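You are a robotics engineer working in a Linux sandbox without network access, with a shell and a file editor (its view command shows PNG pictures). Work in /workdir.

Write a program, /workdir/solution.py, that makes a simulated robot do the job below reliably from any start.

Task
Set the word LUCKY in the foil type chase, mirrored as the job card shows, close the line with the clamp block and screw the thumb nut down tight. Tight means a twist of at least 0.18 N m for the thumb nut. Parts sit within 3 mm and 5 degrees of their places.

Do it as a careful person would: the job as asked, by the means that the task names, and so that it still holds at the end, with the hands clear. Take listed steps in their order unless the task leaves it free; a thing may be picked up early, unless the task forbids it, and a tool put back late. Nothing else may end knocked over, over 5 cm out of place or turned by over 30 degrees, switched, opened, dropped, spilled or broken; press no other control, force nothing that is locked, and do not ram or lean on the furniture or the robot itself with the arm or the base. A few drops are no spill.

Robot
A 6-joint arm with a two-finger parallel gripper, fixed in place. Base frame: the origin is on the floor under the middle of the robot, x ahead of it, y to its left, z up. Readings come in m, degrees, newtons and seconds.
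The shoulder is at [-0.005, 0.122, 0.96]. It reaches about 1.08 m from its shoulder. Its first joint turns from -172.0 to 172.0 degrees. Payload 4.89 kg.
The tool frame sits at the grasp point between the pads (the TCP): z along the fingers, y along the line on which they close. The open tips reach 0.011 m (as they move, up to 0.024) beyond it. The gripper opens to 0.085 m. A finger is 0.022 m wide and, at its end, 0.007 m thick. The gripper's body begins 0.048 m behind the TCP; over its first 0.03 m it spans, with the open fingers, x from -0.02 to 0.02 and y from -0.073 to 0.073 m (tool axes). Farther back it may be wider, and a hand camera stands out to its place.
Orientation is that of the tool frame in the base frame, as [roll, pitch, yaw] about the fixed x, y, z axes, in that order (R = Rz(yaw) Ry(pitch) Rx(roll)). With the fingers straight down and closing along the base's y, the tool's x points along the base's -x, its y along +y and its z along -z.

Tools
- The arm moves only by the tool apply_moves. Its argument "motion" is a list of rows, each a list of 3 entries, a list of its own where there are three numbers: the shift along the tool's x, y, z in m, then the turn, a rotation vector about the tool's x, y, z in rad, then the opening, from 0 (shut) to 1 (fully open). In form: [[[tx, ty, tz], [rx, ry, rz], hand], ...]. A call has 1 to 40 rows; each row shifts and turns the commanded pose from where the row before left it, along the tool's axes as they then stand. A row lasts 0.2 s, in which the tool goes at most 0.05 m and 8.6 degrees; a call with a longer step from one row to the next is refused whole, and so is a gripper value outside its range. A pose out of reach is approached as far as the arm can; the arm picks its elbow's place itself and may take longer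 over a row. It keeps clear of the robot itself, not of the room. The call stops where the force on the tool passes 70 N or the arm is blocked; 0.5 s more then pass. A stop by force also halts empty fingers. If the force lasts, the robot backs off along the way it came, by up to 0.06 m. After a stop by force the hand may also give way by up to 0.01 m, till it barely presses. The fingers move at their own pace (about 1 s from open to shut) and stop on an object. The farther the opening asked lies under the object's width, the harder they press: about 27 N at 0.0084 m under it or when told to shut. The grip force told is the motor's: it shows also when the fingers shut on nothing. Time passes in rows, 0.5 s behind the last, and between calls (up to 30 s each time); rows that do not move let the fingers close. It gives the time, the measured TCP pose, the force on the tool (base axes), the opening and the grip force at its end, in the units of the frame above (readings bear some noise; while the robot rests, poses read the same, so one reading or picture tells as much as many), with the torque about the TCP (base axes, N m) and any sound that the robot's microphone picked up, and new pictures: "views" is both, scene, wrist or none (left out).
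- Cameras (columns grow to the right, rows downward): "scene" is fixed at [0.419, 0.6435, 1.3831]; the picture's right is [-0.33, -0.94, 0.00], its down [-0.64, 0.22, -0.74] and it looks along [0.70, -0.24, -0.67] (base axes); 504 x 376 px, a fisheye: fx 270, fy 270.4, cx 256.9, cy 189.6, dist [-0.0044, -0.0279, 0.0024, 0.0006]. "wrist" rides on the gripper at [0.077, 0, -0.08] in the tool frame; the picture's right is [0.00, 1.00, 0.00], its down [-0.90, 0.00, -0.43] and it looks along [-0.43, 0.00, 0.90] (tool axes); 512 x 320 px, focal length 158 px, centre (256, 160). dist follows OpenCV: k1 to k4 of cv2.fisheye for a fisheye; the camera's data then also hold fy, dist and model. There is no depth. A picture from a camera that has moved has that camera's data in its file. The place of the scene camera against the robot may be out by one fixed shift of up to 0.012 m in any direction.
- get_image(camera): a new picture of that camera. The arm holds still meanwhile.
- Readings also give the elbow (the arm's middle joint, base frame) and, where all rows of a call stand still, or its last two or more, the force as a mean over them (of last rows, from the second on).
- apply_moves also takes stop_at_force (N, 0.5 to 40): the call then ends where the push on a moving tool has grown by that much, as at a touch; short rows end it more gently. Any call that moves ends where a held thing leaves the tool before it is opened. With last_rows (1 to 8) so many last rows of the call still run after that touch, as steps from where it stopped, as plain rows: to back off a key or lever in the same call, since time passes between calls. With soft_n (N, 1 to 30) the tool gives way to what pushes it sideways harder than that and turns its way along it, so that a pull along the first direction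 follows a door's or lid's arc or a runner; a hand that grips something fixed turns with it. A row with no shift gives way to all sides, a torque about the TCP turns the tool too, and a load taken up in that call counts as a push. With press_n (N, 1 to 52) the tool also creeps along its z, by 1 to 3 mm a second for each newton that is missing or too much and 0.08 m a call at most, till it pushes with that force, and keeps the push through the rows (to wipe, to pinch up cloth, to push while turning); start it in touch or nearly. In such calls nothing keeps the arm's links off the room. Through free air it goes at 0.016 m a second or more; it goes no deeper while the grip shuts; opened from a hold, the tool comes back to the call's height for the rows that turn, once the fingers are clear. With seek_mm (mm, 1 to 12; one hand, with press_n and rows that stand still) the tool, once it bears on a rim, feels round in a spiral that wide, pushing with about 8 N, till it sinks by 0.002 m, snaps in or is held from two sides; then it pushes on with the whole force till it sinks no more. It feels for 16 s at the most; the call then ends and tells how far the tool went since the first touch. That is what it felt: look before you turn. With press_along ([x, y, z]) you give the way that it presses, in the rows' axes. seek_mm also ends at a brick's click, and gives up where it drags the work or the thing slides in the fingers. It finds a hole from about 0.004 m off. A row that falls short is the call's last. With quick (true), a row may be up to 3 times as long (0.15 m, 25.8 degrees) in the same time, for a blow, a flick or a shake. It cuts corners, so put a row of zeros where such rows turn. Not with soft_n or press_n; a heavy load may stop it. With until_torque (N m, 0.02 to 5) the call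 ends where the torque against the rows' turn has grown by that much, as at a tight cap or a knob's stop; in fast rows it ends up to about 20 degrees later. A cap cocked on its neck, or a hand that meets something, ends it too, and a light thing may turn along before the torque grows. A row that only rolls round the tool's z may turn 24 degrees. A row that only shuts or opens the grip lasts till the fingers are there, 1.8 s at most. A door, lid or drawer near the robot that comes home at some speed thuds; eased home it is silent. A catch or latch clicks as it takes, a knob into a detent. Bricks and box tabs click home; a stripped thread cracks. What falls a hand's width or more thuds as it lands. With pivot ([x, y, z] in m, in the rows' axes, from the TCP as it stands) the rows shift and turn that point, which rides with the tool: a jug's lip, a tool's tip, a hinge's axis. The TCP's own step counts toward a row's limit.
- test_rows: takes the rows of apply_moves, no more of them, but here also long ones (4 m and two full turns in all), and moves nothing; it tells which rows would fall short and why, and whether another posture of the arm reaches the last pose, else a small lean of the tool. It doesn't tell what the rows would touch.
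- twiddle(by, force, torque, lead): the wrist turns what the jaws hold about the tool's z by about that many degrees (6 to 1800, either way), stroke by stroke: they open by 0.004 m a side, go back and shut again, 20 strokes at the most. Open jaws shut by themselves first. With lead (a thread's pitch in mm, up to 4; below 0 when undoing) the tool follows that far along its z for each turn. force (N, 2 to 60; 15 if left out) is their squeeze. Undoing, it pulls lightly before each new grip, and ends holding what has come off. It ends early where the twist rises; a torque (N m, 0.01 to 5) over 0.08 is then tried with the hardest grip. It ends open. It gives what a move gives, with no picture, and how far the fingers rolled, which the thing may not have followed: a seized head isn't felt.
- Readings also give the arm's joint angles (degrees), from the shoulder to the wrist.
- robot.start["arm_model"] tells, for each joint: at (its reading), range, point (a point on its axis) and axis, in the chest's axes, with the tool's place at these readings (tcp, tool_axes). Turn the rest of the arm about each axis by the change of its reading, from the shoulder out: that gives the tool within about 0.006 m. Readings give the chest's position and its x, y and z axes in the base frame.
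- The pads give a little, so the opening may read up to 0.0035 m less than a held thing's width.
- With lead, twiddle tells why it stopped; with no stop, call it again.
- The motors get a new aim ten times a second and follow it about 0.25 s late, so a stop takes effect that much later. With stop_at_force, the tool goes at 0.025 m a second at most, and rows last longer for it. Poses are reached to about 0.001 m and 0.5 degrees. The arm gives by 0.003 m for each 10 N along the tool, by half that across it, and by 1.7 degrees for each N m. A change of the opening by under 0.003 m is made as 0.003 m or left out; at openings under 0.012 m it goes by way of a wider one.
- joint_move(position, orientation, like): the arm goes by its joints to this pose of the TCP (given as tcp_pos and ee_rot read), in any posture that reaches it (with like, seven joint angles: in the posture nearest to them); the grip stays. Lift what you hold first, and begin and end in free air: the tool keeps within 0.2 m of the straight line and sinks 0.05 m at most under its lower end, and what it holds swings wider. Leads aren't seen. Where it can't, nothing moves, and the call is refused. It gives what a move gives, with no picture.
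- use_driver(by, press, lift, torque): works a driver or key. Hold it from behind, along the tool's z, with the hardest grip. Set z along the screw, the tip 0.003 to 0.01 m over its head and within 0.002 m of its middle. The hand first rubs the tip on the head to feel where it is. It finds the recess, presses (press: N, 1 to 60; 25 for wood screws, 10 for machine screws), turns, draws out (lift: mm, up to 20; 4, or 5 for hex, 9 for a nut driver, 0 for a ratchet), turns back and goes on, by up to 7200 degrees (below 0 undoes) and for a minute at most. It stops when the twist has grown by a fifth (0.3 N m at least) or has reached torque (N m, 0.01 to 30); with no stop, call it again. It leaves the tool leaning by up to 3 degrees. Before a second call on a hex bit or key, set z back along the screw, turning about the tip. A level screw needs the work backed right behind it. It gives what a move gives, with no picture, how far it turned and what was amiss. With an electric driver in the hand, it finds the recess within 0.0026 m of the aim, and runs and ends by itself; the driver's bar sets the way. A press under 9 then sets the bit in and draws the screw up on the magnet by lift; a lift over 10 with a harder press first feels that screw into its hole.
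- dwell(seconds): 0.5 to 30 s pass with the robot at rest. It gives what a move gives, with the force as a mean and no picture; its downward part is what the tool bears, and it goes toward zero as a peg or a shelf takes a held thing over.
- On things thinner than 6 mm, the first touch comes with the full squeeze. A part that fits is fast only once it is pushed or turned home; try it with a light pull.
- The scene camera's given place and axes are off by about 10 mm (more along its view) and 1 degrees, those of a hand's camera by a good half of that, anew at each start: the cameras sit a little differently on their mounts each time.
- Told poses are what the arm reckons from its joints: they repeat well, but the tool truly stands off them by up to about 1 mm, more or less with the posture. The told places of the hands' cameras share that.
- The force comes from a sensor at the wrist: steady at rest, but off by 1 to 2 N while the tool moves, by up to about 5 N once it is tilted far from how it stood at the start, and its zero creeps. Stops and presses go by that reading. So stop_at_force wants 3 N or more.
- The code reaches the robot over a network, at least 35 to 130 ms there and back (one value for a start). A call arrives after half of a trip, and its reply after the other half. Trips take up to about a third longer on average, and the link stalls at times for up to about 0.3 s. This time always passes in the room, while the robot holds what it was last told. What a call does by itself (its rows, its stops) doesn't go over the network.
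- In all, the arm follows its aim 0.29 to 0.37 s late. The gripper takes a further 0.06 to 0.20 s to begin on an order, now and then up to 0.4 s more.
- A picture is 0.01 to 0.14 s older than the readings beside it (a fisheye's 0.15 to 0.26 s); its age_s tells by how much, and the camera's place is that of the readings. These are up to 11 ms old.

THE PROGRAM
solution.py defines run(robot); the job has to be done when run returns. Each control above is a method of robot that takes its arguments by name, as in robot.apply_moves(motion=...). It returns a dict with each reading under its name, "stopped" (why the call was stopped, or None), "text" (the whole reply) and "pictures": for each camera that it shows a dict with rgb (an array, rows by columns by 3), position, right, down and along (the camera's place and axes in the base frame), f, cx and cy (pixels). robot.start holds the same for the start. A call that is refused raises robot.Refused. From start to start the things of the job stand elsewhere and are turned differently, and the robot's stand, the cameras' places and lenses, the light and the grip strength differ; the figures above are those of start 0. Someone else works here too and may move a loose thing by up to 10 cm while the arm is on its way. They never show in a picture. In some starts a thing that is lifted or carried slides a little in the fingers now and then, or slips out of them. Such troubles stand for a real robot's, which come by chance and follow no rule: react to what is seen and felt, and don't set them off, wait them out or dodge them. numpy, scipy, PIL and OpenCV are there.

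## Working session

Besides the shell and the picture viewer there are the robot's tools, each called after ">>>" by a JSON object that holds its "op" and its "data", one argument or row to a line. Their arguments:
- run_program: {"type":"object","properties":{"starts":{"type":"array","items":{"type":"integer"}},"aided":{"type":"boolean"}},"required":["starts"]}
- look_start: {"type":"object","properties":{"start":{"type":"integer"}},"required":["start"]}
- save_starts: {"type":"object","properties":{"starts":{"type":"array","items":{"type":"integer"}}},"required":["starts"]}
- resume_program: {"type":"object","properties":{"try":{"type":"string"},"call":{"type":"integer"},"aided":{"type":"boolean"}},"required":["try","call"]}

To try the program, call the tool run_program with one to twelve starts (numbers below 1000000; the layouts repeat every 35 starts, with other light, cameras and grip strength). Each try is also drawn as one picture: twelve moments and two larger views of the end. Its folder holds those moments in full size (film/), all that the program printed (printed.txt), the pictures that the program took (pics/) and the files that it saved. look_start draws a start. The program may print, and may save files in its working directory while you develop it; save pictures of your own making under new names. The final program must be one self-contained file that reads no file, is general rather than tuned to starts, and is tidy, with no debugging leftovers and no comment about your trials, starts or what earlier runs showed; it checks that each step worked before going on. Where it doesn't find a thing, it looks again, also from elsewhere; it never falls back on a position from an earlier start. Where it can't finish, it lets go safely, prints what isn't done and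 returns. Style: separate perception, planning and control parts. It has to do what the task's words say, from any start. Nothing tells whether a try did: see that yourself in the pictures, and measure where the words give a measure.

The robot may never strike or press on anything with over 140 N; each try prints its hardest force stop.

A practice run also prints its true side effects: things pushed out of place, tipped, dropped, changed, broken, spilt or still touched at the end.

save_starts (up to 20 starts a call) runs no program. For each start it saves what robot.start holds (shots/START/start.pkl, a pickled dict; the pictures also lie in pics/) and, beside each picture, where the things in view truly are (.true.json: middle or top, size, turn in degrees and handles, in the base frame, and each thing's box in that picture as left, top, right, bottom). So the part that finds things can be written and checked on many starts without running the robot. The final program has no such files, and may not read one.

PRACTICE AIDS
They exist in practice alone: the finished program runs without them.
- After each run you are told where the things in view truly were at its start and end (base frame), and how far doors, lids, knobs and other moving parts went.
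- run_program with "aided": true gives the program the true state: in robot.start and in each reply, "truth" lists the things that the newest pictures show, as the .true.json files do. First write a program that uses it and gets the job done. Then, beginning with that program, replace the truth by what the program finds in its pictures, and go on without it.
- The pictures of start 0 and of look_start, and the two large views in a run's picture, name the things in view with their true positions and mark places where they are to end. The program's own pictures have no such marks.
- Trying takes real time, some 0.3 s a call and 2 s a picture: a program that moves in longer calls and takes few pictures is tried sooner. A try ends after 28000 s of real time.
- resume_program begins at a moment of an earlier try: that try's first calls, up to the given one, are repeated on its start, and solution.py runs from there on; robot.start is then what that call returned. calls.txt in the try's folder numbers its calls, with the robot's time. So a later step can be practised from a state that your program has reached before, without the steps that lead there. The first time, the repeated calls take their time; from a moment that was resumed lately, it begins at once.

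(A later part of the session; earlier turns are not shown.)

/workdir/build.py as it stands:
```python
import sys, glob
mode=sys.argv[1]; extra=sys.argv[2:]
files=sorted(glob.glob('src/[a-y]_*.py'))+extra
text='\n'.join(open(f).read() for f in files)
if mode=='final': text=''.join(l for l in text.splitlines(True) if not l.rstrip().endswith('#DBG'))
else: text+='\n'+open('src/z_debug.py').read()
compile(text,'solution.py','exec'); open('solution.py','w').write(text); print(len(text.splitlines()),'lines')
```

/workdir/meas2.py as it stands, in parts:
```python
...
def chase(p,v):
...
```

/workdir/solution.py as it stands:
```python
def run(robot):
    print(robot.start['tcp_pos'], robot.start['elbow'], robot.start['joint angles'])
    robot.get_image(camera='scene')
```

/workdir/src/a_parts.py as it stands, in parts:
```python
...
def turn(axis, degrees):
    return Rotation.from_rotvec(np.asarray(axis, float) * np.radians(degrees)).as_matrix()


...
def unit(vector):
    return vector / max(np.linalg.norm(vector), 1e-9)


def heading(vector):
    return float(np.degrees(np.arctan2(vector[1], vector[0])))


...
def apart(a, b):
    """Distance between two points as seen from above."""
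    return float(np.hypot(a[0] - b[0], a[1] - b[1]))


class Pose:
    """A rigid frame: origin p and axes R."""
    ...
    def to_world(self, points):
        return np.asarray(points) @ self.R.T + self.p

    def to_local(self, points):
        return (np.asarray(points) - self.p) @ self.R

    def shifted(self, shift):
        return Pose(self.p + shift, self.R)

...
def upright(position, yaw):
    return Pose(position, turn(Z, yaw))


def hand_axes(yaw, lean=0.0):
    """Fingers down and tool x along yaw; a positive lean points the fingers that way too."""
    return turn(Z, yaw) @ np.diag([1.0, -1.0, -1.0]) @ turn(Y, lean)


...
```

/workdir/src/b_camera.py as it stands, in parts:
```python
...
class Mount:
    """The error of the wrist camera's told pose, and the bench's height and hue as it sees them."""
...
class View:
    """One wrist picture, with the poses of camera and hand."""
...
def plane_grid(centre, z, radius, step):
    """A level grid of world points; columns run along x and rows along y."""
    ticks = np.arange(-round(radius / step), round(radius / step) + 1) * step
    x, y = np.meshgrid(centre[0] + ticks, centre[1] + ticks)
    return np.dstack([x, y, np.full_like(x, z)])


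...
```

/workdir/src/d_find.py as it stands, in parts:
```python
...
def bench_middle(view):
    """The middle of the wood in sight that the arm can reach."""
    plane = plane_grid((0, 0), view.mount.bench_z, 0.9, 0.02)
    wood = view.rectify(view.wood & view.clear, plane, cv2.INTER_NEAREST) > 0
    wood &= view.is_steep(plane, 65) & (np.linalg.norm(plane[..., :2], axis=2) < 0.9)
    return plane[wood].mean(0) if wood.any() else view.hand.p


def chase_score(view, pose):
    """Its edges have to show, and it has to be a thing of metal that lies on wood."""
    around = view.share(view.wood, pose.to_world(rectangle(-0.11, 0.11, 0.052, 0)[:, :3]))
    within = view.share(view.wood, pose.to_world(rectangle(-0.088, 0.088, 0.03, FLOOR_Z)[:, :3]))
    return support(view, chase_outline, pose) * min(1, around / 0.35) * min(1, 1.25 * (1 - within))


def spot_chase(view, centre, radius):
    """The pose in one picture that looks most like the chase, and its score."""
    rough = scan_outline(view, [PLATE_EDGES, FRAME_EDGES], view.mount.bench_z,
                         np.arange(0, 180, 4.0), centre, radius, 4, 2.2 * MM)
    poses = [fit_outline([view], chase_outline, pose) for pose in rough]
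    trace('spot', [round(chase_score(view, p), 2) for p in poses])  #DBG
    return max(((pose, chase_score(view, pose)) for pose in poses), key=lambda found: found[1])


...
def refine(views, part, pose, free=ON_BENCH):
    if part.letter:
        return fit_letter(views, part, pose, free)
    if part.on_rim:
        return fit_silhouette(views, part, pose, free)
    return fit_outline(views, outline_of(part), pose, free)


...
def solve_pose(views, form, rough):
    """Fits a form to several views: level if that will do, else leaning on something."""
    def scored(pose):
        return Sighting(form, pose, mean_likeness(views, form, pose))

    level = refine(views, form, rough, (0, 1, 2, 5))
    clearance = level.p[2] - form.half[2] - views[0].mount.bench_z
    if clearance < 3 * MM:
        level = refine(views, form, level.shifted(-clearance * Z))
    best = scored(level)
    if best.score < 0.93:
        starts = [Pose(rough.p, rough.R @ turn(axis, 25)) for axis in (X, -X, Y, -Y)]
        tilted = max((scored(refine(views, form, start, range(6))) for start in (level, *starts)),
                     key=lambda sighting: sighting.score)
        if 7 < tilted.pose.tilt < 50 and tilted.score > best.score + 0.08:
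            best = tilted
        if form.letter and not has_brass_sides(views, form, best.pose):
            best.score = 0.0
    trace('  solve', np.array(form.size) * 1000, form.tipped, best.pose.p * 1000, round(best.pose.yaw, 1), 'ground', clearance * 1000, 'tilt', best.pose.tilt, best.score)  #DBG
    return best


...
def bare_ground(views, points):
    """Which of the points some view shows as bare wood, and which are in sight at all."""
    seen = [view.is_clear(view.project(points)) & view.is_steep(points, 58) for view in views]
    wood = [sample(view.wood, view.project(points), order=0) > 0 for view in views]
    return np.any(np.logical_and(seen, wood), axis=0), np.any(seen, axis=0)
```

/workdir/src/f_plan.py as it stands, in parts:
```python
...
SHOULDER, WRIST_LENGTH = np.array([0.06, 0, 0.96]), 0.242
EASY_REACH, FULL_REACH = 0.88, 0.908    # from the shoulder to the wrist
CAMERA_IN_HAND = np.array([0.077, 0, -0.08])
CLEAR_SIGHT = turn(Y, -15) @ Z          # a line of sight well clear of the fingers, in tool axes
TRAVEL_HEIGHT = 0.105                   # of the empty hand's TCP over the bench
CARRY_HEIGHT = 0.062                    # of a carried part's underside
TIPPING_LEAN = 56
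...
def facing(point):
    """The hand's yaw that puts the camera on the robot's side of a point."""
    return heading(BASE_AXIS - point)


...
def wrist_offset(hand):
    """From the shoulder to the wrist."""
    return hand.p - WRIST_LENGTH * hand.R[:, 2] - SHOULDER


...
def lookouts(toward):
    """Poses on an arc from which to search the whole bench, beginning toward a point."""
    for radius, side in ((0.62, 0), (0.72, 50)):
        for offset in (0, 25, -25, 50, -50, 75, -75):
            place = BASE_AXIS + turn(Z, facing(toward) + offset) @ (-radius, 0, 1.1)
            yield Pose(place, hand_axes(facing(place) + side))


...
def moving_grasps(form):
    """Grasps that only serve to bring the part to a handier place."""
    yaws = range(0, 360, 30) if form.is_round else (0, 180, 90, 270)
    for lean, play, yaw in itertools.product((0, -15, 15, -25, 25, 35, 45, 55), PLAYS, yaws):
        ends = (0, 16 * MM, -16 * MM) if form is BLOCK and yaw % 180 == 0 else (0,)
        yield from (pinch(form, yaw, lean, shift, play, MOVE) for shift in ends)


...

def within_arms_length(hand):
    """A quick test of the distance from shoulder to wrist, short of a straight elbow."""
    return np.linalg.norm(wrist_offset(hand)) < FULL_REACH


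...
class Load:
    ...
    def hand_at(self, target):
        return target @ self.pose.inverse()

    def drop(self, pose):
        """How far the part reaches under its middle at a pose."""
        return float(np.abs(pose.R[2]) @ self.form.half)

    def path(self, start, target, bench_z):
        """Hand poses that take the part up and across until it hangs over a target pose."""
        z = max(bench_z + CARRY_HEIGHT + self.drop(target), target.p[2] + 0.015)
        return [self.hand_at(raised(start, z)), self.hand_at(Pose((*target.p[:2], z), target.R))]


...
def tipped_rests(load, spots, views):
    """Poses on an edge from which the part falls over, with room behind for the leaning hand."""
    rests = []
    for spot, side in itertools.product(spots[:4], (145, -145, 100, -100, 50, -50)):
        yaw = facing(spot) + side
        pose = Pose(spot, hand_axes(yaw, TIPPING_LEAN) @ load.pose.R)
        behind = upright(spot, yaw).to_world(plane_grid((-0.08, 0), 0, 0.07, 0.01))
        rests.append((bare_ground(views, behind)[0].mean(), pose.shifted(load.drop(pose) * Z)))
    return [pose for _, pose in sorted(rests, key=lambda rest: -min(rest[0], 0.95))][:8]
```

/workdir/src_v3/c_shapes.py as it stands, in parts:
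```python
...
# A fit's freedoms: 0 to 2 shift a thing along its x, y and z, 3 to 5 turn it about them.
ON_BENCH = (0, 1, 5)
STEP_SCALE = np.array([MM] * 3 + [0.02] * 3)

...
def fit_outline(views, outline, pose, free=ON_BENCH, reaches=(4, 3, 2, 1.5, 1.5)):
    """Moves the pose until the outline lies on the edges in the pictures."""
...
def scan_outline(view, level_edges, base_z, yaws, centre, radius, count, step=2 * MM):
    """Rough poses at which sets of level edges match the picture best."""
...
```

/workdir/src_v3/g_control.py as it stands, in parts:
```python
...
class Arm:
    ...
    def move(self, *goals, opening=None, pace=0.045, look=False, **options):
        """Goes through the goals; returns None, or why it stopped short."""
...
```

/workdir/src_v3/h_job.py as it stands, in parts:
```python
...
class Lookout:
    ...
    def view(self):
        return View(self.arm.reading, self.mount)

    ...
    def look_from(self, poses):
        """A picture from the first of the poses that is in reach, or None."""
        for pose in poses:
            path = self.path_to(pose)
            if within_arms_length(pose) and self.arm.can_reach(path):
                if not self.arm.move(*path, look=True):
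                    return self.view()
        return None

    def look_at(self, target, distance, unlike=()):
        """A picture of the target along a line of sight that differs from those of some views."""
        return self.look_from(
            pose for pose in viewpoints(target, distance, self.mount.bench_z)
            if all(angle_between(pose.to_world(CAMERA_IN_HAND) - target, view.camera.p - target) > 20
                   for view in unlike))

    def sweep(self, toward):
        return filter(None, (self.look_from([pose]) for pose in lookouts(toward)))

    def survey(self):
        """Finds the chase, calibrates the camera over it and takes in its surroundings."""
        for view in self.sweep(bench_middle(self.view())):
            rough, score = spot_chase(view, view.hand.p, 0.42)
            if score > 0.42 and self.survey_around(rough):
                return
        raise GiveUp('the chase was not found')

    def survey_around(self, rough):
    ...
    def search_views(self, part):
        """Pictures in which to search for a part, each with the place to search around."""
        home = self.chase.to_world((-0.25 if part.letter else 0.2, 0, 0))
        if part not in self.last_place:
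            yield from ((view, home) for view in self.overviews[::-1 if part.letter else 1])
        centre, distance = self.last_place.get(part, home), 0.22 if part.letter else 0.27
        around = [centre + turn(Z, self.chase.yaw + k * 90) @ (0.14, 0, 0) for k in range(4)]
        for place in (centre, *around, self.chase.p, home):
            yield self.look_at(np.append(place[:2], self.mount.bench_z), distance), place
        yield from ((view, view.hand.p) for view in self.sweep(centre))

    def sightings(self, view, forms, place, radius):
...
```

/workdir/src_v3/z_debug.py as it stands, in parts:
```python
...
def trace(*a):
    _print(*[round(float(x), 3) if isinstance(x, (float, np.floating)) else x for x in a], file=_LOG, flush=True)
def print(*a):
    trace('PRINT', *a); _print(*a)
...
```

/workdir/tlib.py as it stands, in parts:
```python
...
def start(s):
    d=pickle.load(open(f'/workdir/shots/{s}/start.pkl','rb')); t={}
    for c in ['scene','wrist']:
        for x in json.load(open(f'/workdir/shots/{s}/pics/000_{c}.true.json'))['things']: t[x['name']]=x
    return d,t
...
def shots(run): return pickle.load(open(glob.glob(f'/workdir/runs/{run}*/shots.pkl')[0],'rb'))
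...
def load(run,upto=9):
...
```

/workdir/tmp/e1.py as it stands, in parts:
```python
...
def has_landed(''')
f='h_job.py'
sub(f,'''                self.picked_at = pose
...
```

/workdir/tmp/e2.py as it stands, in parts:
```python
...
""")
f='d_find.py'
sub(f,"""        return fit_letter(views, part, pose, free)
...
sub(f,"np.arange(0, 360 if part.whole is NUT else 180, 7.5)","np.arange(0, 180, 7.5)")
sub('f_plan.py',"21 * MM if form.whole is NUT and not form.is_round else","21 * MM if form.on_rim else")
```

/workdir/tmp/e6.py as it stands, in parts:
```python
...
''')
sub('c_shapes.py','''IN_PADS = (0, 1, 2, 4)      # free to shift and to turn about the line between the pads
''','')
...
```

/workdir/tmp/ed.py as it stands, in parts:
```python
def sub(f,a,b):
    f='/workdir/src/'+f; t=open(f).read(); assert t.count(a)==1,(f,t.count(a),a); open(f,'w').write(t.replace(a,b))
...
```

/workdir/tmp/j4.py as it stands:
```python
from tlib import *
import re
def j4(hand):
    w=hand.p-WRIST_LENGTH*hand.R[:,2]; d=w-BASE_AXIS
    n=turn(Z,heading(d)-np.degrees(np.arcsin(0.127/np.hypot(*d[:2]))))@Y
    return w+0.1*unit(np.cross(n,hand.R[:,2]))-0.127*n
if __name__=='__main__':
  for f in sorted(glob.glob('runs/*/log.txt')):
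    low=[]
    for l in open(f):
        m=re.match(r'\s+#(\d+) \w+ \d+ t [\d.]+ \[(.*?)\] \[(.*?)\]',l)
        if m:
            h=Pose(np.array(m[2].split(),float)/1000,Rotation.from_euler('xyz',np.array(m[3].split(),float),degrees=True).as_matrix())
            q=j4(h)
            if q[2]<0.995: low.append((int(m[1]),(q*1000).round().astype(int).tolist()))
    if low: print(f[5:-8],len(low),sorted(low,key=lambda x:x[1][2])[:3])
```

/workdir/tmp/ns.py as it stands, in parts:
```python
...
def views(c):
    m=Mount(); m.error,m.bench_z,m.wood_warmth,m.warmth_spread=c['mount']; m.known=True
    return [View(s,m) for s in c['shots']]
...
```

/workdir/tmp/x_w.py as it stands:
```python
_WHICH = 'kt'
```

>>> {"op": "resume_program", "data": {
  "try": "030_start106",
  "call": 68
}}

```text
start 106: the program ran to its end; ended at 167 s after 1 calls; force stops 0; side effects: type y is still touched; picture: runs/031_start106/film.png
truly, at the start (base frame, m): letter y type middle [0.847, 0.144, 0.872], turned -129.0 degrees; letter k type middle [0.967, 0.192, 0.872], turned -129.0 degrees; letter c type middle [0.917, 0.232, 0.872], turned -129.0 degrees; letter u type middle [0.797, 0.184, 0.872], turned -129.0 degrees; letter l type middle [0.897, 0.104, 0.872], turned -129.0 degrees; clamp block middle [0.552, -0.245, 0.859], turned -152.0 degrees; thumb nut middle [0.585, -0.092, 0.858], turned -138.0 degrees; type chase middle [0.693, 0.021, 0.87], turned -135.0 degrees; job card middle [0.719, -0.13, 0.875], turned -136.0 degrees; type board middle [0.882, 0.188, 0.855], turned -129.0 degrees; letter v type middle [0.867, 0.272, 0.872], turned -129.0 degrees; letter t type middle [0.932, 0.148, 0.872], turned -129.0 degrees
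truly, at the end (base frame, m): letter y type middle [0.887, 0.008, 0.896], turned -35.0 degrees; letter k type middle [0.967, 0.192, 0.872], turned -129.0 degrees; letter c type middle [0.917, 0.232, 0.872], turned -129.0 degrees; letter u type middle [0.797, 0.184, 0.872], turned -129.0 degrees; letter l type middle [0.897, 0.104, 0.872], turned -129.0 degrees; clamp block middle [0.552, -0.245, 0.859], turned -152.0 degrees; star bow middle [0.912, -0.092, 0.862], turned 45.0 degrees; letter t type middle [0.932, 0.148, 0.872], turned -129.0 degrees; type board middle [0.882, 0.188, 0.855], turned -129.0 degrees; type chase middle [0.693, 0.021, 0.87], turned -135.0 degrees; jewel case lid middle [1.061, -0.029, 0.889], turned to -0.0 degrees (shut 0.0, open 98.0); jewel case middle [1.061, -0.029, 0.864], turned -135.0 degrees; star bow middle [0.976, -0.156, 0.862], turned 45.0 degrees; job card middle [0.719, -0.13, 0.875], turned -136.0 degrees; letter v type middle [0.867, 0.272, 0.872], turned -129.0 degrees; favour tin lid middle [1.188, 0.099, 0.894], turned -135.0 degrees
truly, parts that move: jewel case lid turns from 0 (shut) to 98 (open) degrees: -0 at the start, -0 to -0 on the way, -0 at the end; ribbon winder reel table turns from 0 (shut) to 360 (open) degrees: 0 at the start, 0 to 0 on the way, 0 at the end
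[0.8692, 0.0204, 0.908] [0.3731, 0.0079, 1.248] [0.1, 47.3, 0.0, 89.6, 188.6, 118.5, -158.6]
```

```bash
cd /workdir && PYTHONPATH=.:$PYTHONPATH python tmp/j4.py
```

```text
018_start8 7 [(137, [181, -304, 930]), (138, [181, -304, 930]), (162, [184, -289, 931])]
020_start21 4 [(235, [266, -193, 967]), (236, [266, -193, 967]), (216, [261, -189, 968])]
020_start25 2 [(162, [442, 7, 958]), (163, [442, 8, 960])]
020_start9 2 [(154, [264, -263, 966]), (153, [264, -264, 967])]
021_start25 2 [(127, [832, 225, 994]), (128, [832, 225, 995])]
029_start22 14 [(190, [344, -88, 929]), (191, [344, -88, 929]), (130, [225, -197, 971])]
030_start106 4 [(77, [544, 89, 933]), (76, [544, 88, 934]), (68, [641, 8, 962])]
```

View /workdir/runs/031_start106/film.png

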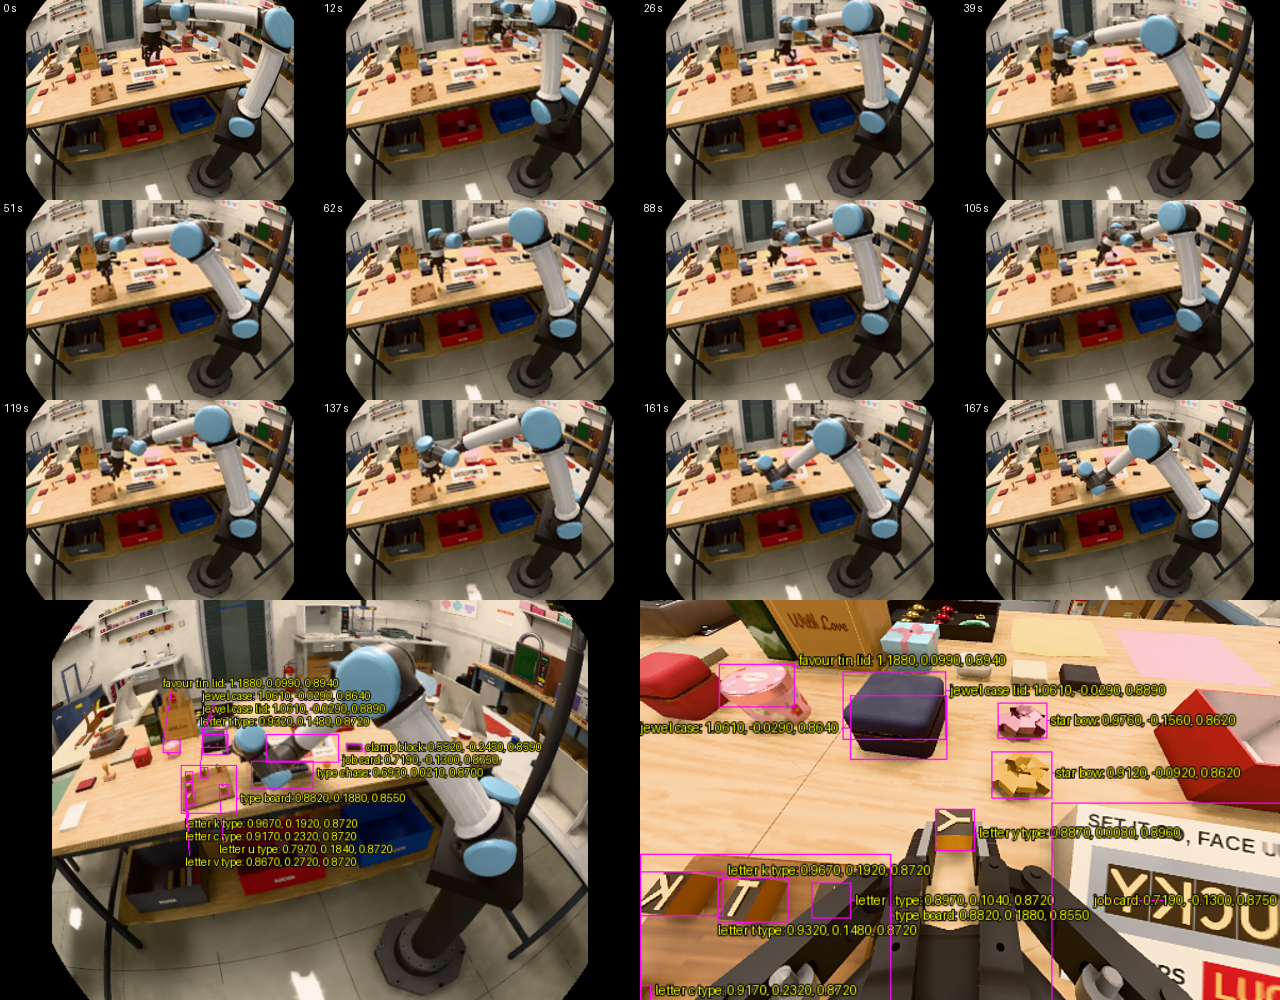

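```bash
cd /workdir && python - <<'E'
from tlib import *
import collections
R=collections.defaultdict(list)
for s in sorted(int(x.split('/')[1]) for x in glob.glob('shots/*')):
    d,t=start(s)
    if 'type chase' not in t: continue
    c=t['type chase']; ch=upright(c['centre'],c['yaw'])
    for n,x in t.items():
        if 'centre' not in x or 'size' not in x: continue
        R[n].append((*ch.to_local(np.array(x['centre']))[:2],x.get('foot_top_z',[0,x['centre'][2]+x['size'][2]/2])[1]-0.85,*x['centre'][:2]))
for n,v in R.items():
    v=np.array(v); r=np.hypot(v[:,0],v[:,1]); rb=np.hypot(v[:,3]-0.06,v[:,4])
    print(f'{n:22s} n={len(v):3d} lx {v[:,0].min():.2f}..{v[:,0].max():.2f} ly {v[:,1].min():.2f}..{v[:,1].max():.2f} r {r.min():.2f}..{r.max():.2f} top {v[:,2].max():.3f} world x {v[:,3].min():.2f}..{v[:,3].max():.2f} y {v[:,4].min():.2f}..{v[:,4].max():.2f} rb {rb.min():.2f}..{rb.max():.2f}')
E
for s in 133 106 144 107; do echo == $s; grep -n "stopped\|stops so far" runs/030_start$s/log.txt | grep -v "held thing" | awk '{n=$0; sub(/.*stops so far: /,"",n); n=substr(n,1,3); if (n!=p) print; p=n}' | sed -E 's/ +/ /g; s/ F \[.* op / op /' | cut -c1-230 | head -14; done
```

```text
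letter y type          n= 81 lx -0.23..-0.16 ly -0.01..0.06 r 0.16..0.23 top 0.033 world x 0.50..0.87 y -0.48..0.46 rb 0.52..0.82
letter k type          n= 80 lx -0.34..-0.27 ly 0.06..0.12 r 0.28..0.35 top 0.033 world x 0.38..0.99 y -0.56..0.53 rb 0.57..0.95
letter c type          n= 80 lx -0.33..-0.27 ly -0.01..0.07 r 0.27..0.33 top 0.033 world x 0.38..0.94 y -0.50..0.47 rb 0.51..0.91
letter u type          n= 81 lx -0.27..-0.16 ly -0.08..0.00 r 0.16..0.27 top 0.033 world x 0.49..0.82 y -0.42..0.40 rb 0.46..0.79
letter l type          n= 81 lx -0.25..-0.16 ly 0.05..0.12 r 0.18..0.27 top 0.033 world x 0.50..0.92 y -0.55..0.53 rb 0.58..0.87
clamp block            n= 81 lx -0.07..0.32 ly -0.09..0.18 r 0.08..0.32 top 0.019 world x 0.07..0.98 y -0.63..0.54 rb 0.33..1.07
thumb nut              n= 80 lx -0.02..0.29 ly -0.09..0.15 r 0.07..0.29 top 0.016 world x 0.20..0.85 y -0.48..0.34 rb 0.37..0.83
job card               n= 67 lx -0.01..0.10 ly 0.11..0.14 r 0.11..0.17 top 0.051 world x 0.25..0.84 y -0.60..0.55 rb 0.57..0.84
gift box               n= 36 lx 0.15..0.16 ly 0.29..0.30 r 0.33..0.33 top 0.057 world x 0.20..0.83 y -0.77..-0.19 rb 0.66..0.81
type chase             n= 81 lx 0.00..0.00 ly 0.00..0.00 r 0.00..0.00 top 0.041 world x 0.35..0.73 y -0.47..0.42 rb 0.49..0.76
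gift box lid           n= 25 lx 0.29..0.30 ly 0.29..0.30 r 0.42..0.42 top 0.020 world x 0.52..0.73 y -0.64..-0.29 rb 0.63..0.79
star bow               n= 29 lx -0.08..-0.07 ly 0.23..0.33 r 0.25..0.33 top 0.024 world x 0.43..0.94 y -0.80..-0.02 rb 0.75..0.88
letter v type          n= 27 lx -0.34..-0.27 ly -0.07..-0.00 r 0.28..0.34 top 0.033 world x 0.38..0.89 y -0.44..0.40 rb 0.45..0.87
type board             n= 30 lx -0.27..-0.22 ly -0.01..0.05 r 0.22..0.27 top 0.010 world x 0.44..0.91 y -0.49..0.46 rb 0.51..0.86
letter t type          n= 27 lx -0.29..-0.22 ly 0.05..0.11 r 0.23..0.31 top 0.033 world x 0.44..0.95 y -0.56..0.53 rb 0.58..0.91
ribbon reel            n=  3 lx 0.65..0.66 ly 0.07..0.07 r 0.66..0.66 top 0.028 world x 0.25..0.32 y -0.53..-0.46 rb 0.53..0.56
== 133
489: #332 apply 9 t 838.2 [ 377.3 -805.7 990.5] [-179.9 23.3 111.6] op 40.0 PIC130 stops so far: 1, the hardest at 113 N stopped in row 9: the force on the tool passed its limit at 113 N (the readings are from a
494: #338 apply 8 t 858.9 [ 203.9 -817.1 962.4] [-177.5 19.6 99.5] op 36.8 PIC133 stops so far: 2, the hardest at 113 N stopped in row 8: the force on the tool passed its limit at 73 N (the readings are from af
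495: #340 apply 9 t 860.5 [ 197.7 -803.2 960.7] [-175.8 18.2 113.6] op 36.8 PIC134 stops so far: 3, the hardest at 113 N stopped in row 4: the force on the tool passed its limit at 87 N (the readings are from af
496: #342 apply 12 t 863.0 [ 151.3 -806.9 960.6] [-175.3 15.7 58.9] op 36.5 PIC135 stops so far: 4, the hardest at 113 N stopped in row 10: the force on the tool passed its limit at 89 N (the readings are from a
499: #346 apply 11 t 869.9 [ 103.2 -783.3 959.9] [179.4 15.7 117.4] op 40.3 PIC137 stops so far: 5, the hardest at 113 N stopped in row 7: the force on the tool passed its limit at 80 N (the readings are from af
500: #348 apply 12 t 872.3 [ 112.6 -790. 960.2] [178.2 17.5 72.6] op 40.3 PIC138 stops so far: 6, the hardest at 113 N stopped in row 9: the force on the tool passed its limit at 82 N (the readings are from af
501: #350 apply 29 t 876.2 [ 102.7 -762.6 963.8] [177. -8.7 154.8] op 43.2 PIC139 stops so far: 7, the hardest at 113 N stopped in row 17: the force on the tool passed its limit at 91 N (the readings are from a
502: #352 apply 31 t 880.6 [ 104.3 -737.4 959.4] [179.7 -17.6 44.8] op 40.3 PIC140 stops so far: 8, the hardest at 113 N stopped in row 19: the force on the tool passed its limit at 88 N (the readings are from a
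505: #356 apply 26 t 889.6 [ 95.4 -775.2 966.9] [-178.4 29.4 139. ] op 51.2 PIC142 stops so far: 9, the hardest at 114 N stopped in row 3: the force on the tool passed its limit at 114 N (the readings are from a
546: #386 apply 39 t 1005.6 [ 673.3 -735. 966.1] [-179.3 -35. -12.5] op 36.5 PIC157 stops so far: 10, the hardest at 114 N stopped in row 39: the force on the tool passed its limit at 72 N (the readings are from a
== 106
94: #68 apply 26 t 166.4 [869.2 20.3 908. ] [-178.8 -57. -36. ] op 25.2 the forearm leant on something, up to 80 N hardest press of base, trunk or arm so far: 79 N stops so far: 1 stopped in row 20: the arm was blocked (forearm on
96: #70 apply 10 t 169.2 [778. 151.3 937.7] [-179.7 -56.1 -69.9] op 25.2 PIC30 hardest press of base, trunk or arm so far: 79 N stops so far: 1
97: #71 apply 26 t 174.0 [778. 151.8 884.6] [-179.5 -56. -70. ] op 25.2 hardest press of base, trunk or arm so far: 79 N stops so far: 1 FSTOP
101: #75 apply 10 t 176.9 [766.2 140.7 937.6] [-180. -55.8 -24.8] op 25.2 PIC31 hardest press of base, trunk or arm so far: 79 N stops so far: 1
102: #76 apply 26 t 182.2 [766.3 140.6 875.6] [-179.9 -56. -24.9] op 25.2 hardest press of base, trunk or arm so far: 79 N stops so far: 1 FSTOP
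104: #77 apply 1 t 183.5 [766.1 140.5 875.4] [-180. -56.1 -24.9] op 37.7 hardest press of base, trunk or arm so far: 79 N stops so far: 1
145: #109 apply 19 t 270.1 [739.5 67.4 902.1] [-179.8 -0.2 -134.7] op 25.2 hardest press of base, trunk or arm so far: 79 N stops so far: 1 FSTOP
147: #110 apply 2 t 271.3 [739.4 67.3 902.5] [-179.8 -0.2 -134.7] op 25.2 hardest press of base, trunk or arm so far: 79 N stops so far: 1
148: #111 apply 11 t 273.4 [742.5 71. 902.6] [-179.7 -0.3 -134.8] op 25.2 hardest press of base, trunk or arm so far: 79 N stops so far: 1 FSTOP
150: #112 apply 1 t 274.7 [742.5 71. 902.6] [-179.7 -0.3 -134.8] op 37.7 hardest press of base, trunk or arm so far: 79 N stops so far: 1
176: #131 apply 19 t 311.1 [718.4 46.4 906.6] [-179.7 18.1 -134.8] op 25.2 hardest press of base, trunk or arm so far: 79 N stops so far: 1 FSTOP
178: #132 apply 2 t 312.2 [718.4 46.5 908. ] [-179.7 18.1 -134.7] op 25.2 hardest press of base, trunk or arm so far: 79 N stops so far: 1
179: #133 apply 11 t 314.2 [721.9 49.5 908.3] [-179.7 18.1 -134.7] op 25.2 hardest press of base, trunk or arm so far: 79 N stops so far: 1 FSTOP
181: #134 apply 1 t 315.4 [721.8 49.2 907.3] [-179.7 18.1 -134.7] op 37.7 hardest press of base, trunk or arm so far: 79 N stops so far: 1
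== 144
667: #438 apply 27 t 1205.2 [ 579.1 -836.8 957.3] [178.4 40. 145.1] op 51.6 PIC182 stops so far: 1, the hardest at 76 N stopped in row 27: the force on the tool passed its limit at 76 N (the readings are from a
== 107
485: #342 apply 9 t 962.2 [ 555.9 -793.8 970.8] [-179.1 29.6 122. ] op 42.9 PIC141 stops so far: 1, the hardest at 70 N stopped in row 9: the force on the tool passed its limit at 70 N (the readings are from af
489: #348 apply 29 t 979.1 [ 556.3 -739.3 960.2] [-179.7 14.3 92.4] op 44.6 PIC144 stops so far: 2, the hardest at 89 N stopped in row 24: the force on the tool passed its limit at 89 N (the readings are from a
492: #352 apply 30 t 995.1 [ 525.7 -759. 951.8] [179.2 25.8 129. ] op 39.6 PIC146 stops so far: 3, the hardest at 89 N stopped in row 30: the force on the tool passed its limit at 78 N (the readings are from a
```

```bash
cd /workdir && grep -c "out of reach" runs/02*/log.txt runs/030*/log.txt | grep -v ":0"; cat > tmp/evalspot.py <<'E'
from tlib import *
import tlib
tlib.trace=lambda *a:0
def spot(view,free):
    rough=scan_outline(view,[PLATE_EDGES,FRAME_EDGES],view.mount.bench_z,np.arange(0,180,4.0),view.hand.p,0.42,4,2.2*MM)
    out=[]
    for f in free:
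        out.append([(p,chase_score(view,p)) for p in (fit_outline([view],chase_outline,r,f) for r in rough)])
    return out
for d in sorted(glob.glob('runs/02[0-3]*')+glob.glob('runs/030*')):
    a=shots(d[5:]); c=[t for x in a[:12] for t in x.get('truth',[]) if t['name']=='type chase'][0]['centre']
    v=View(a[1],Mount()); s=''
    for r in spot(v,[ON_BENCH,(0,1,2,5)]):
        t=max([x[1] for x in r if apart(x[0].p,c)<0.035],default=0); f=max([x[1] for x in r if apart(x[0].p,c)>=0.035],default=0)
        b=max(r,key=lambda x:x[1])
        s+=f' | true {t:.2f} false {f:.2f} dz {(b[0].p[2]-0.85)*1000:.0f}'
    print(d[5:],f'{apart(v.hand.p,c):.2f}',s,flush=True)
E
PYTHONPATH=.:$PYTHONPATH python tmp/evalspot.py
```

```text
runs/030_start144/log.txt:1
020_start19 0.33  | true 0.63 false 0.00 dz 0 | true 0.63 false 0.00 dz -6
020_start2 0.36  | true 0.60 false 0.00 dz 0 | true 0.62 false 0.00 dz 4
020_start21 0.36  | true 0.60 false 0.00 dz 0 | true 0.62 false 0.00 dz 4
020_start25 0.38  | true 0.66 false 0.00 dz 0 | true 0.80 false 0.00 dz 6
020_start33 0.22  | true 0.68 false 0.00 dz 0 | true 0.69 false 0.00 dz 3
020_start9 0.17  | true 0.67 false 0.00 dz 0 | true 0.81 false 0.00 dz -10
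021_start10 0.36  | true 0.74 false 0.17 dz 0 | true 0.74 false 0.31 dz 1
021_start11 0.38  | true 0.67 false 0.28 dz 0 | true 0.68 false 0.27 dz -3
021_start13 0.31  | true 0.57 false 0.00 dz 0 | true 0.70 false 0.42 dz -14
021_start25 0.38  | true 0.66 false 0.00 dz 0 | true 0.80 false 0.00 dz 6
021_start3 0.17  | true 0.57 false 0.36 dz 0 | true 0.63 false 0.37 dz -3
021_start4 0.09  | true 0.46 false 0.24 dz 0 | true 0.54 false 0.24 dz -9
021_start6 0.26  | true 0.71 false 0.00 dz 0 | true 0.72 false 0.00 dz -1
021_start7 0.32  | true 0.69 false 0.00 dz 0 | true 0.72 false 0.00 dz -3
022_start10 0.38  | true 0.75 false 0.19 dz 0 | true 0.76 false 0.33 dz 1
022_start14 0.31  | true 0.76 false 0.16 dz 0 | true 0.76 false 0.29 dz 0
022_start15 0.11  | true 0.67 false 0.00 dz 0 | true 0.70 false 0.00 dz 2
022_start16 0.22  | true 0.70 false 0.00 dz 0 | true 0.72 false 0.00 dz -2
022_start17 0.37  | true 0.71 false 0.50 dz 0 | true 0.72 false 0.49 dz 1
022_start18 0.20  | true 0.57 false 0.15 dz 0 | true 0.57 false 0.21 dz 11
022_start20 0.17  | true 0.48 false 0.00 dz 0 | true 0.57 false 0.00 dz 6
022_start7 0.32  | true 0.72 false 0.00 dz 0 | true 0.72 false 0.00 dz -3
023_start22 0.45  | true 0.50 false 0.15 dz 0 | true 0.73 false 0.21 dz -15
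023_start23 0.30  | true 0.59 false 0.00 dz 0 | true 0.59 false 0.00 dz 3
023_start24 0.40  | true 0.00 false 0.19 dz 0 | true 0.00 false 0.49 dz 24
023_start26 0.35  | true 0.68 false 0.00 dz 0 | true 0.70 false 0.00 dz -4
023_start27 0.36  | true 0.00 false 0.39 dz 0 | true 0.00 false 0.49 dz 9
023_start28 0.34  | true 0.65 false 0.56 dz 0 | true 0.75 false 0.54 dz 6
023_start29 0.16  | true 0.66 false 0.00 dz 0 | true 0.75 false 0.00 dz -6
023_start30 0.37  | true 0.67 false 0.19 dz 0 | true 0.73 false 0.29 dz -5
023_start31 0.04  | true 0.70 false 0.54 dz 0 | true 0.73 false 0.54 dz 6
023_start32 0.30  | true 0.55 false 0.41 dz 0 | true 0.65 false 0.00 dz 11
023_start34 0.27  | true 0.58 false 0.00 dz 0 | true 0.60 false 0.00 dz -6
030_start105 0.27  | true 0.68 false 0.00 dz 0 | true 0.69 false 0.00 dz 1
030_start106 0.08  | true 0.39 false 0.22 dz 0 | true 0.74 false 0.36 dz -22
030_start107 0.29  | true 0.67 false 0.00 dz 0 | true 0.75 false 0.00 dz -6
030_start133 0.26  | true 0.59 false 0.00 dz 0 | true 0.62 false 0.00 dz -6
030_start144 0.19  | true 0.55 false 0.00 dz 0 | true 0.61 false 0.00 dz -17
030_start159 0.01  | true 0.55 false 0.22 dz 0 | true 0.66 false 0.22 dz 6
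```

```bash
cd /workdir && rm -rf src_v4 && cp -r src src_v4 && python - <<'E'
import sys; sys.path.insert(0,'tmp')
from ed import *
sub('f_plan.py','''EASY_REACH, FULL_REACH = 0.88, 0.908    # from the shoulder to the wrist
''','''EASY_REACH, FULL_REACH = 0.88, 0.908    # from the shoulder to the wrist
WRIST_STEP, WRIST_SIDESTEP = 0.1, 0.127     # from the wrist to the forearm's end
FOREARM_HEIGHT = 0.135                  # of the forearm's end over the bench, at the least
WORK_RADIUS = 0.46                      # round the chase; the hand keeps high everywhere else
''')
sub('f_plan.py','''def within_arms_length(hand):
    """A quick test of the distance from shoulder to wrist, short of a straight elbow."""
    return np.linalg.norm(wrist_offset(hand)) < FULL_REACH
''','''def suits_the_arm(hand):
    """Whether the elbow stays bent, and the forearm's end well over what is on the bench."""
    offset = wrist_offset(hand)
    sidestep = heading((np.hypot(*offset[:2]), WRIST_SIDESTEP))
    elbow_axis = turn(Z, heading(offset) - sidestep) @ Y
    forearm_end = SHOULDER + offset + WRIST_STEP * unit(np.cross(elbow_axis, hand.R[:, 2]))
    return (np.linalg.norm(offset) < FULL_REACH
            and forearm_end[2] > NOMINAL_BENCH_Z + FOREARM_HEIGHT)
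''')
sub('f_plan.py','(0, -15, 15, -25, 25, 35, 45, 55)','(0, -15, 15, -25, 25, 35, 45)')
sub('f_plan.py','''    for spot, side in itertools.product(spots[:4], (145, -145, 100, -100, 50, -50)):
        yaw = facing(spot) + side
        pose = Pose(spot, hand_axes(yaw, TIPPING_LEAN) @ load.pose.R)
        behind = upright(spot, yaw).to_world(plane_grid((-0.08, 0), 0, 0.07, 0.01))
        rests.append((bare_ground(views, behind)[0].mean(), pose.shifted(load.drop(pose) * Z)))
''','''    for spot, side in itertools.product(spots, (85, -85, 110, -110, 55, -55, 25, -25)):
        yaw = facing(spot) + side
        pose = Pose(spot, hand_axes(yaw, TIPPING_LEAN) @ load.pose.R)
        pose = pose.shifted(load.drop(pose) * Z)
        if suits_the_arm(load.hand_at(pose)):
            behind = upright(spot, yaw).to_world(plane_grid((-0.08, 0), 0, 0.07, 0.01))
            rests.append((bare_ground(views, behind)[0].mean(), pose))
''')
import re
for f in ('f_plan.py','h_job.py'):
    s=open('src/'+f).read().replace('within_arms_length','suits_the_arm'); open('src/'+f,'w').write(s)
sub('h_job.py','''                if not self.arm.move(*path, look=True):
                    return self.view()
        return None
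''','''                return None if self.arm.move(*path, look=True) else self.view()
        return None
''')
sub('h_job.py','''differs from those of some views."""
''','''differs from those of some views."""
        if apart(target, self.chase.p) > WORK_RADIUS:
            return None
''')
sub('h_job.py','''    def sweep(self, toward):
        return filter(None, (self.look_from([pose]) for pose in lookouts(toward)))

''','')
sub('h_job.py','''        for view in self.sweep(bench_middle(self.view())):
            rough, score = spot_chase(view, view.hand.p, 0.42)
            if score > 0.42 and self.survey_around(rough):
                return
''','''        for pose in lookouts(bench_middle(self.view())):
            view = self.look_from([pose])
            rough, score = spot_chase(view, pose.p, 0.42) if view else (None, 0)
            if score > 0.5 and self.survey_around(rough):
                return
''')
sub('h_job.py','''        for place in (centre, *around, self.chase.p, home):
            yield self.look_at(np.append(place[:2], self.mount.bench_z), distance), place
        yield from ((view, view.hand.p) for view in self.sweep(centre))
''','''        farther = [self.chase.to_world(turn(Z, k * 45) @ (0.3, 0, 0)) for k in range(8)]
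        farther.sort(key=lambda place: apart(place, centre))
        for place in (centre, *around, self.chase.p, home, *farther):
            yield self.look_at(np.append(place[:2], self.mount.bench_z), distance), place
''')
sub('d_find.py','''    poses = [fit_outline([view], chase_outline, pose) for pose in rough]
    trace('spot', [round(chase_score(view, p), 2) for p in poses])  #DBG
    return max(((pose, chase_score(view, pose)) for pose in poses), key=lambda found: found[1])
''','''    free = ON_BENCH if view.mount.known else LEVEL
    poses = [fit_outline([view], chase_outline, pose, free) for pose in rough]
    trace('spot', [round(chase_score(view, p), 2) for p in poses])  #DBG
    best = max(poses, key=lambda pose: chase_score(view, pose))
    return upright((*best.p[:2], view.mount.bench_z), best.yaw), chase_score(view, best)
''')
sub('d_find.py','refine(views, form, rough, (0, 1, 2, 5))','refine(views, form, rough, LEVEL)')
sub('c_shapes.py','ON_BENCH = (0, 1, 5)\n','ON_BENCH, LEVEL = (0, 1, 5), (0, 1, 2, 5)\n')
E
grep -n "suits_the_arm\|sweep" src/*.py; cat tmp/x_drop2.py; python build.py dev
```

```text
src/f_plan.py:169:def suits_the_arm(hand):
src/f_plan.py:182:    return (suits_the_arm(hand) and camera_side > -0.45 and abs(finger_side) < 0.45
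src/f_plan.py:281:        if suits_the_arm(load.hand_at(pose)):
src/h_job.py:34:            if suits_the_arm(pose) and self.arm.can_reach(path):
src/h_job.py:228:        return all(map(suits_the_arm, path)) and self.arm.can_reach([*lead, *path])
_dropped = set()
_lower = Setter.lower
def _drop_lower(s):
    arm, eyes, part = s.arm, s.eyes, s.load.form
    if part in _dropped or part.name[-1] not in _WHICH: return _lower(s)
    _dropped.add(part)
    rng = np.random.default_rng(int(abs(eyes.mount.error[0] * 1e8)) + len(_dropped))
    pose = arm.aim @ s.load.pose; goal = eyes.chase @ seat(part)
    share = rng.uniform(0.1, 0.5) if part in (NUT, BLOCK) else min(1, rng.uniform(0.2, 1.25))
    place = pose.p + (goal.p - pose.p) * share
    if s.carry(upright(place, pose.yaw + wrap(goal.yaw - pose.yaw) * share)):
        held = arm.aim @ s.load.pose
        lean = rng.uniform(50, 70) if part is NUT else rng.uniform(30, 60)
        roll = rng.uniform(50, 60) * rng.choice([-1, 1]) if part is BLOCK else rng.uniform(-10, 10)
        if part is BLOCK: lean = 0
        tilted = Pose(held.p + (0.012 if part is BLOCK else -0.01) * Z, turn(arm.aim.R[:, 0], roll) @ turn(arm.aim.R[:, 1], lean) @ held.R)
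        if arm.can_reach([s.load.hand_at(tilted)]): arm.move(s.load.hand_at(tilted))
        arm.move(opening=0.05); arm.move(opening=0); s.still_holds()
        trace('DROPPED', part.name, [t for t in arm.reading.get('truth', []) if t['name'].startswith(part.name.lower())])
    return False
Setter.lower = _drop_lower
1835 lines
```

```bash
cd /workdir && echo "_WHICH = 'Ykt'" > tmp/x_w.py && python build.py dev tmp/x_w.py tmp/x_drop2.py
```

```text
1859 lines
```

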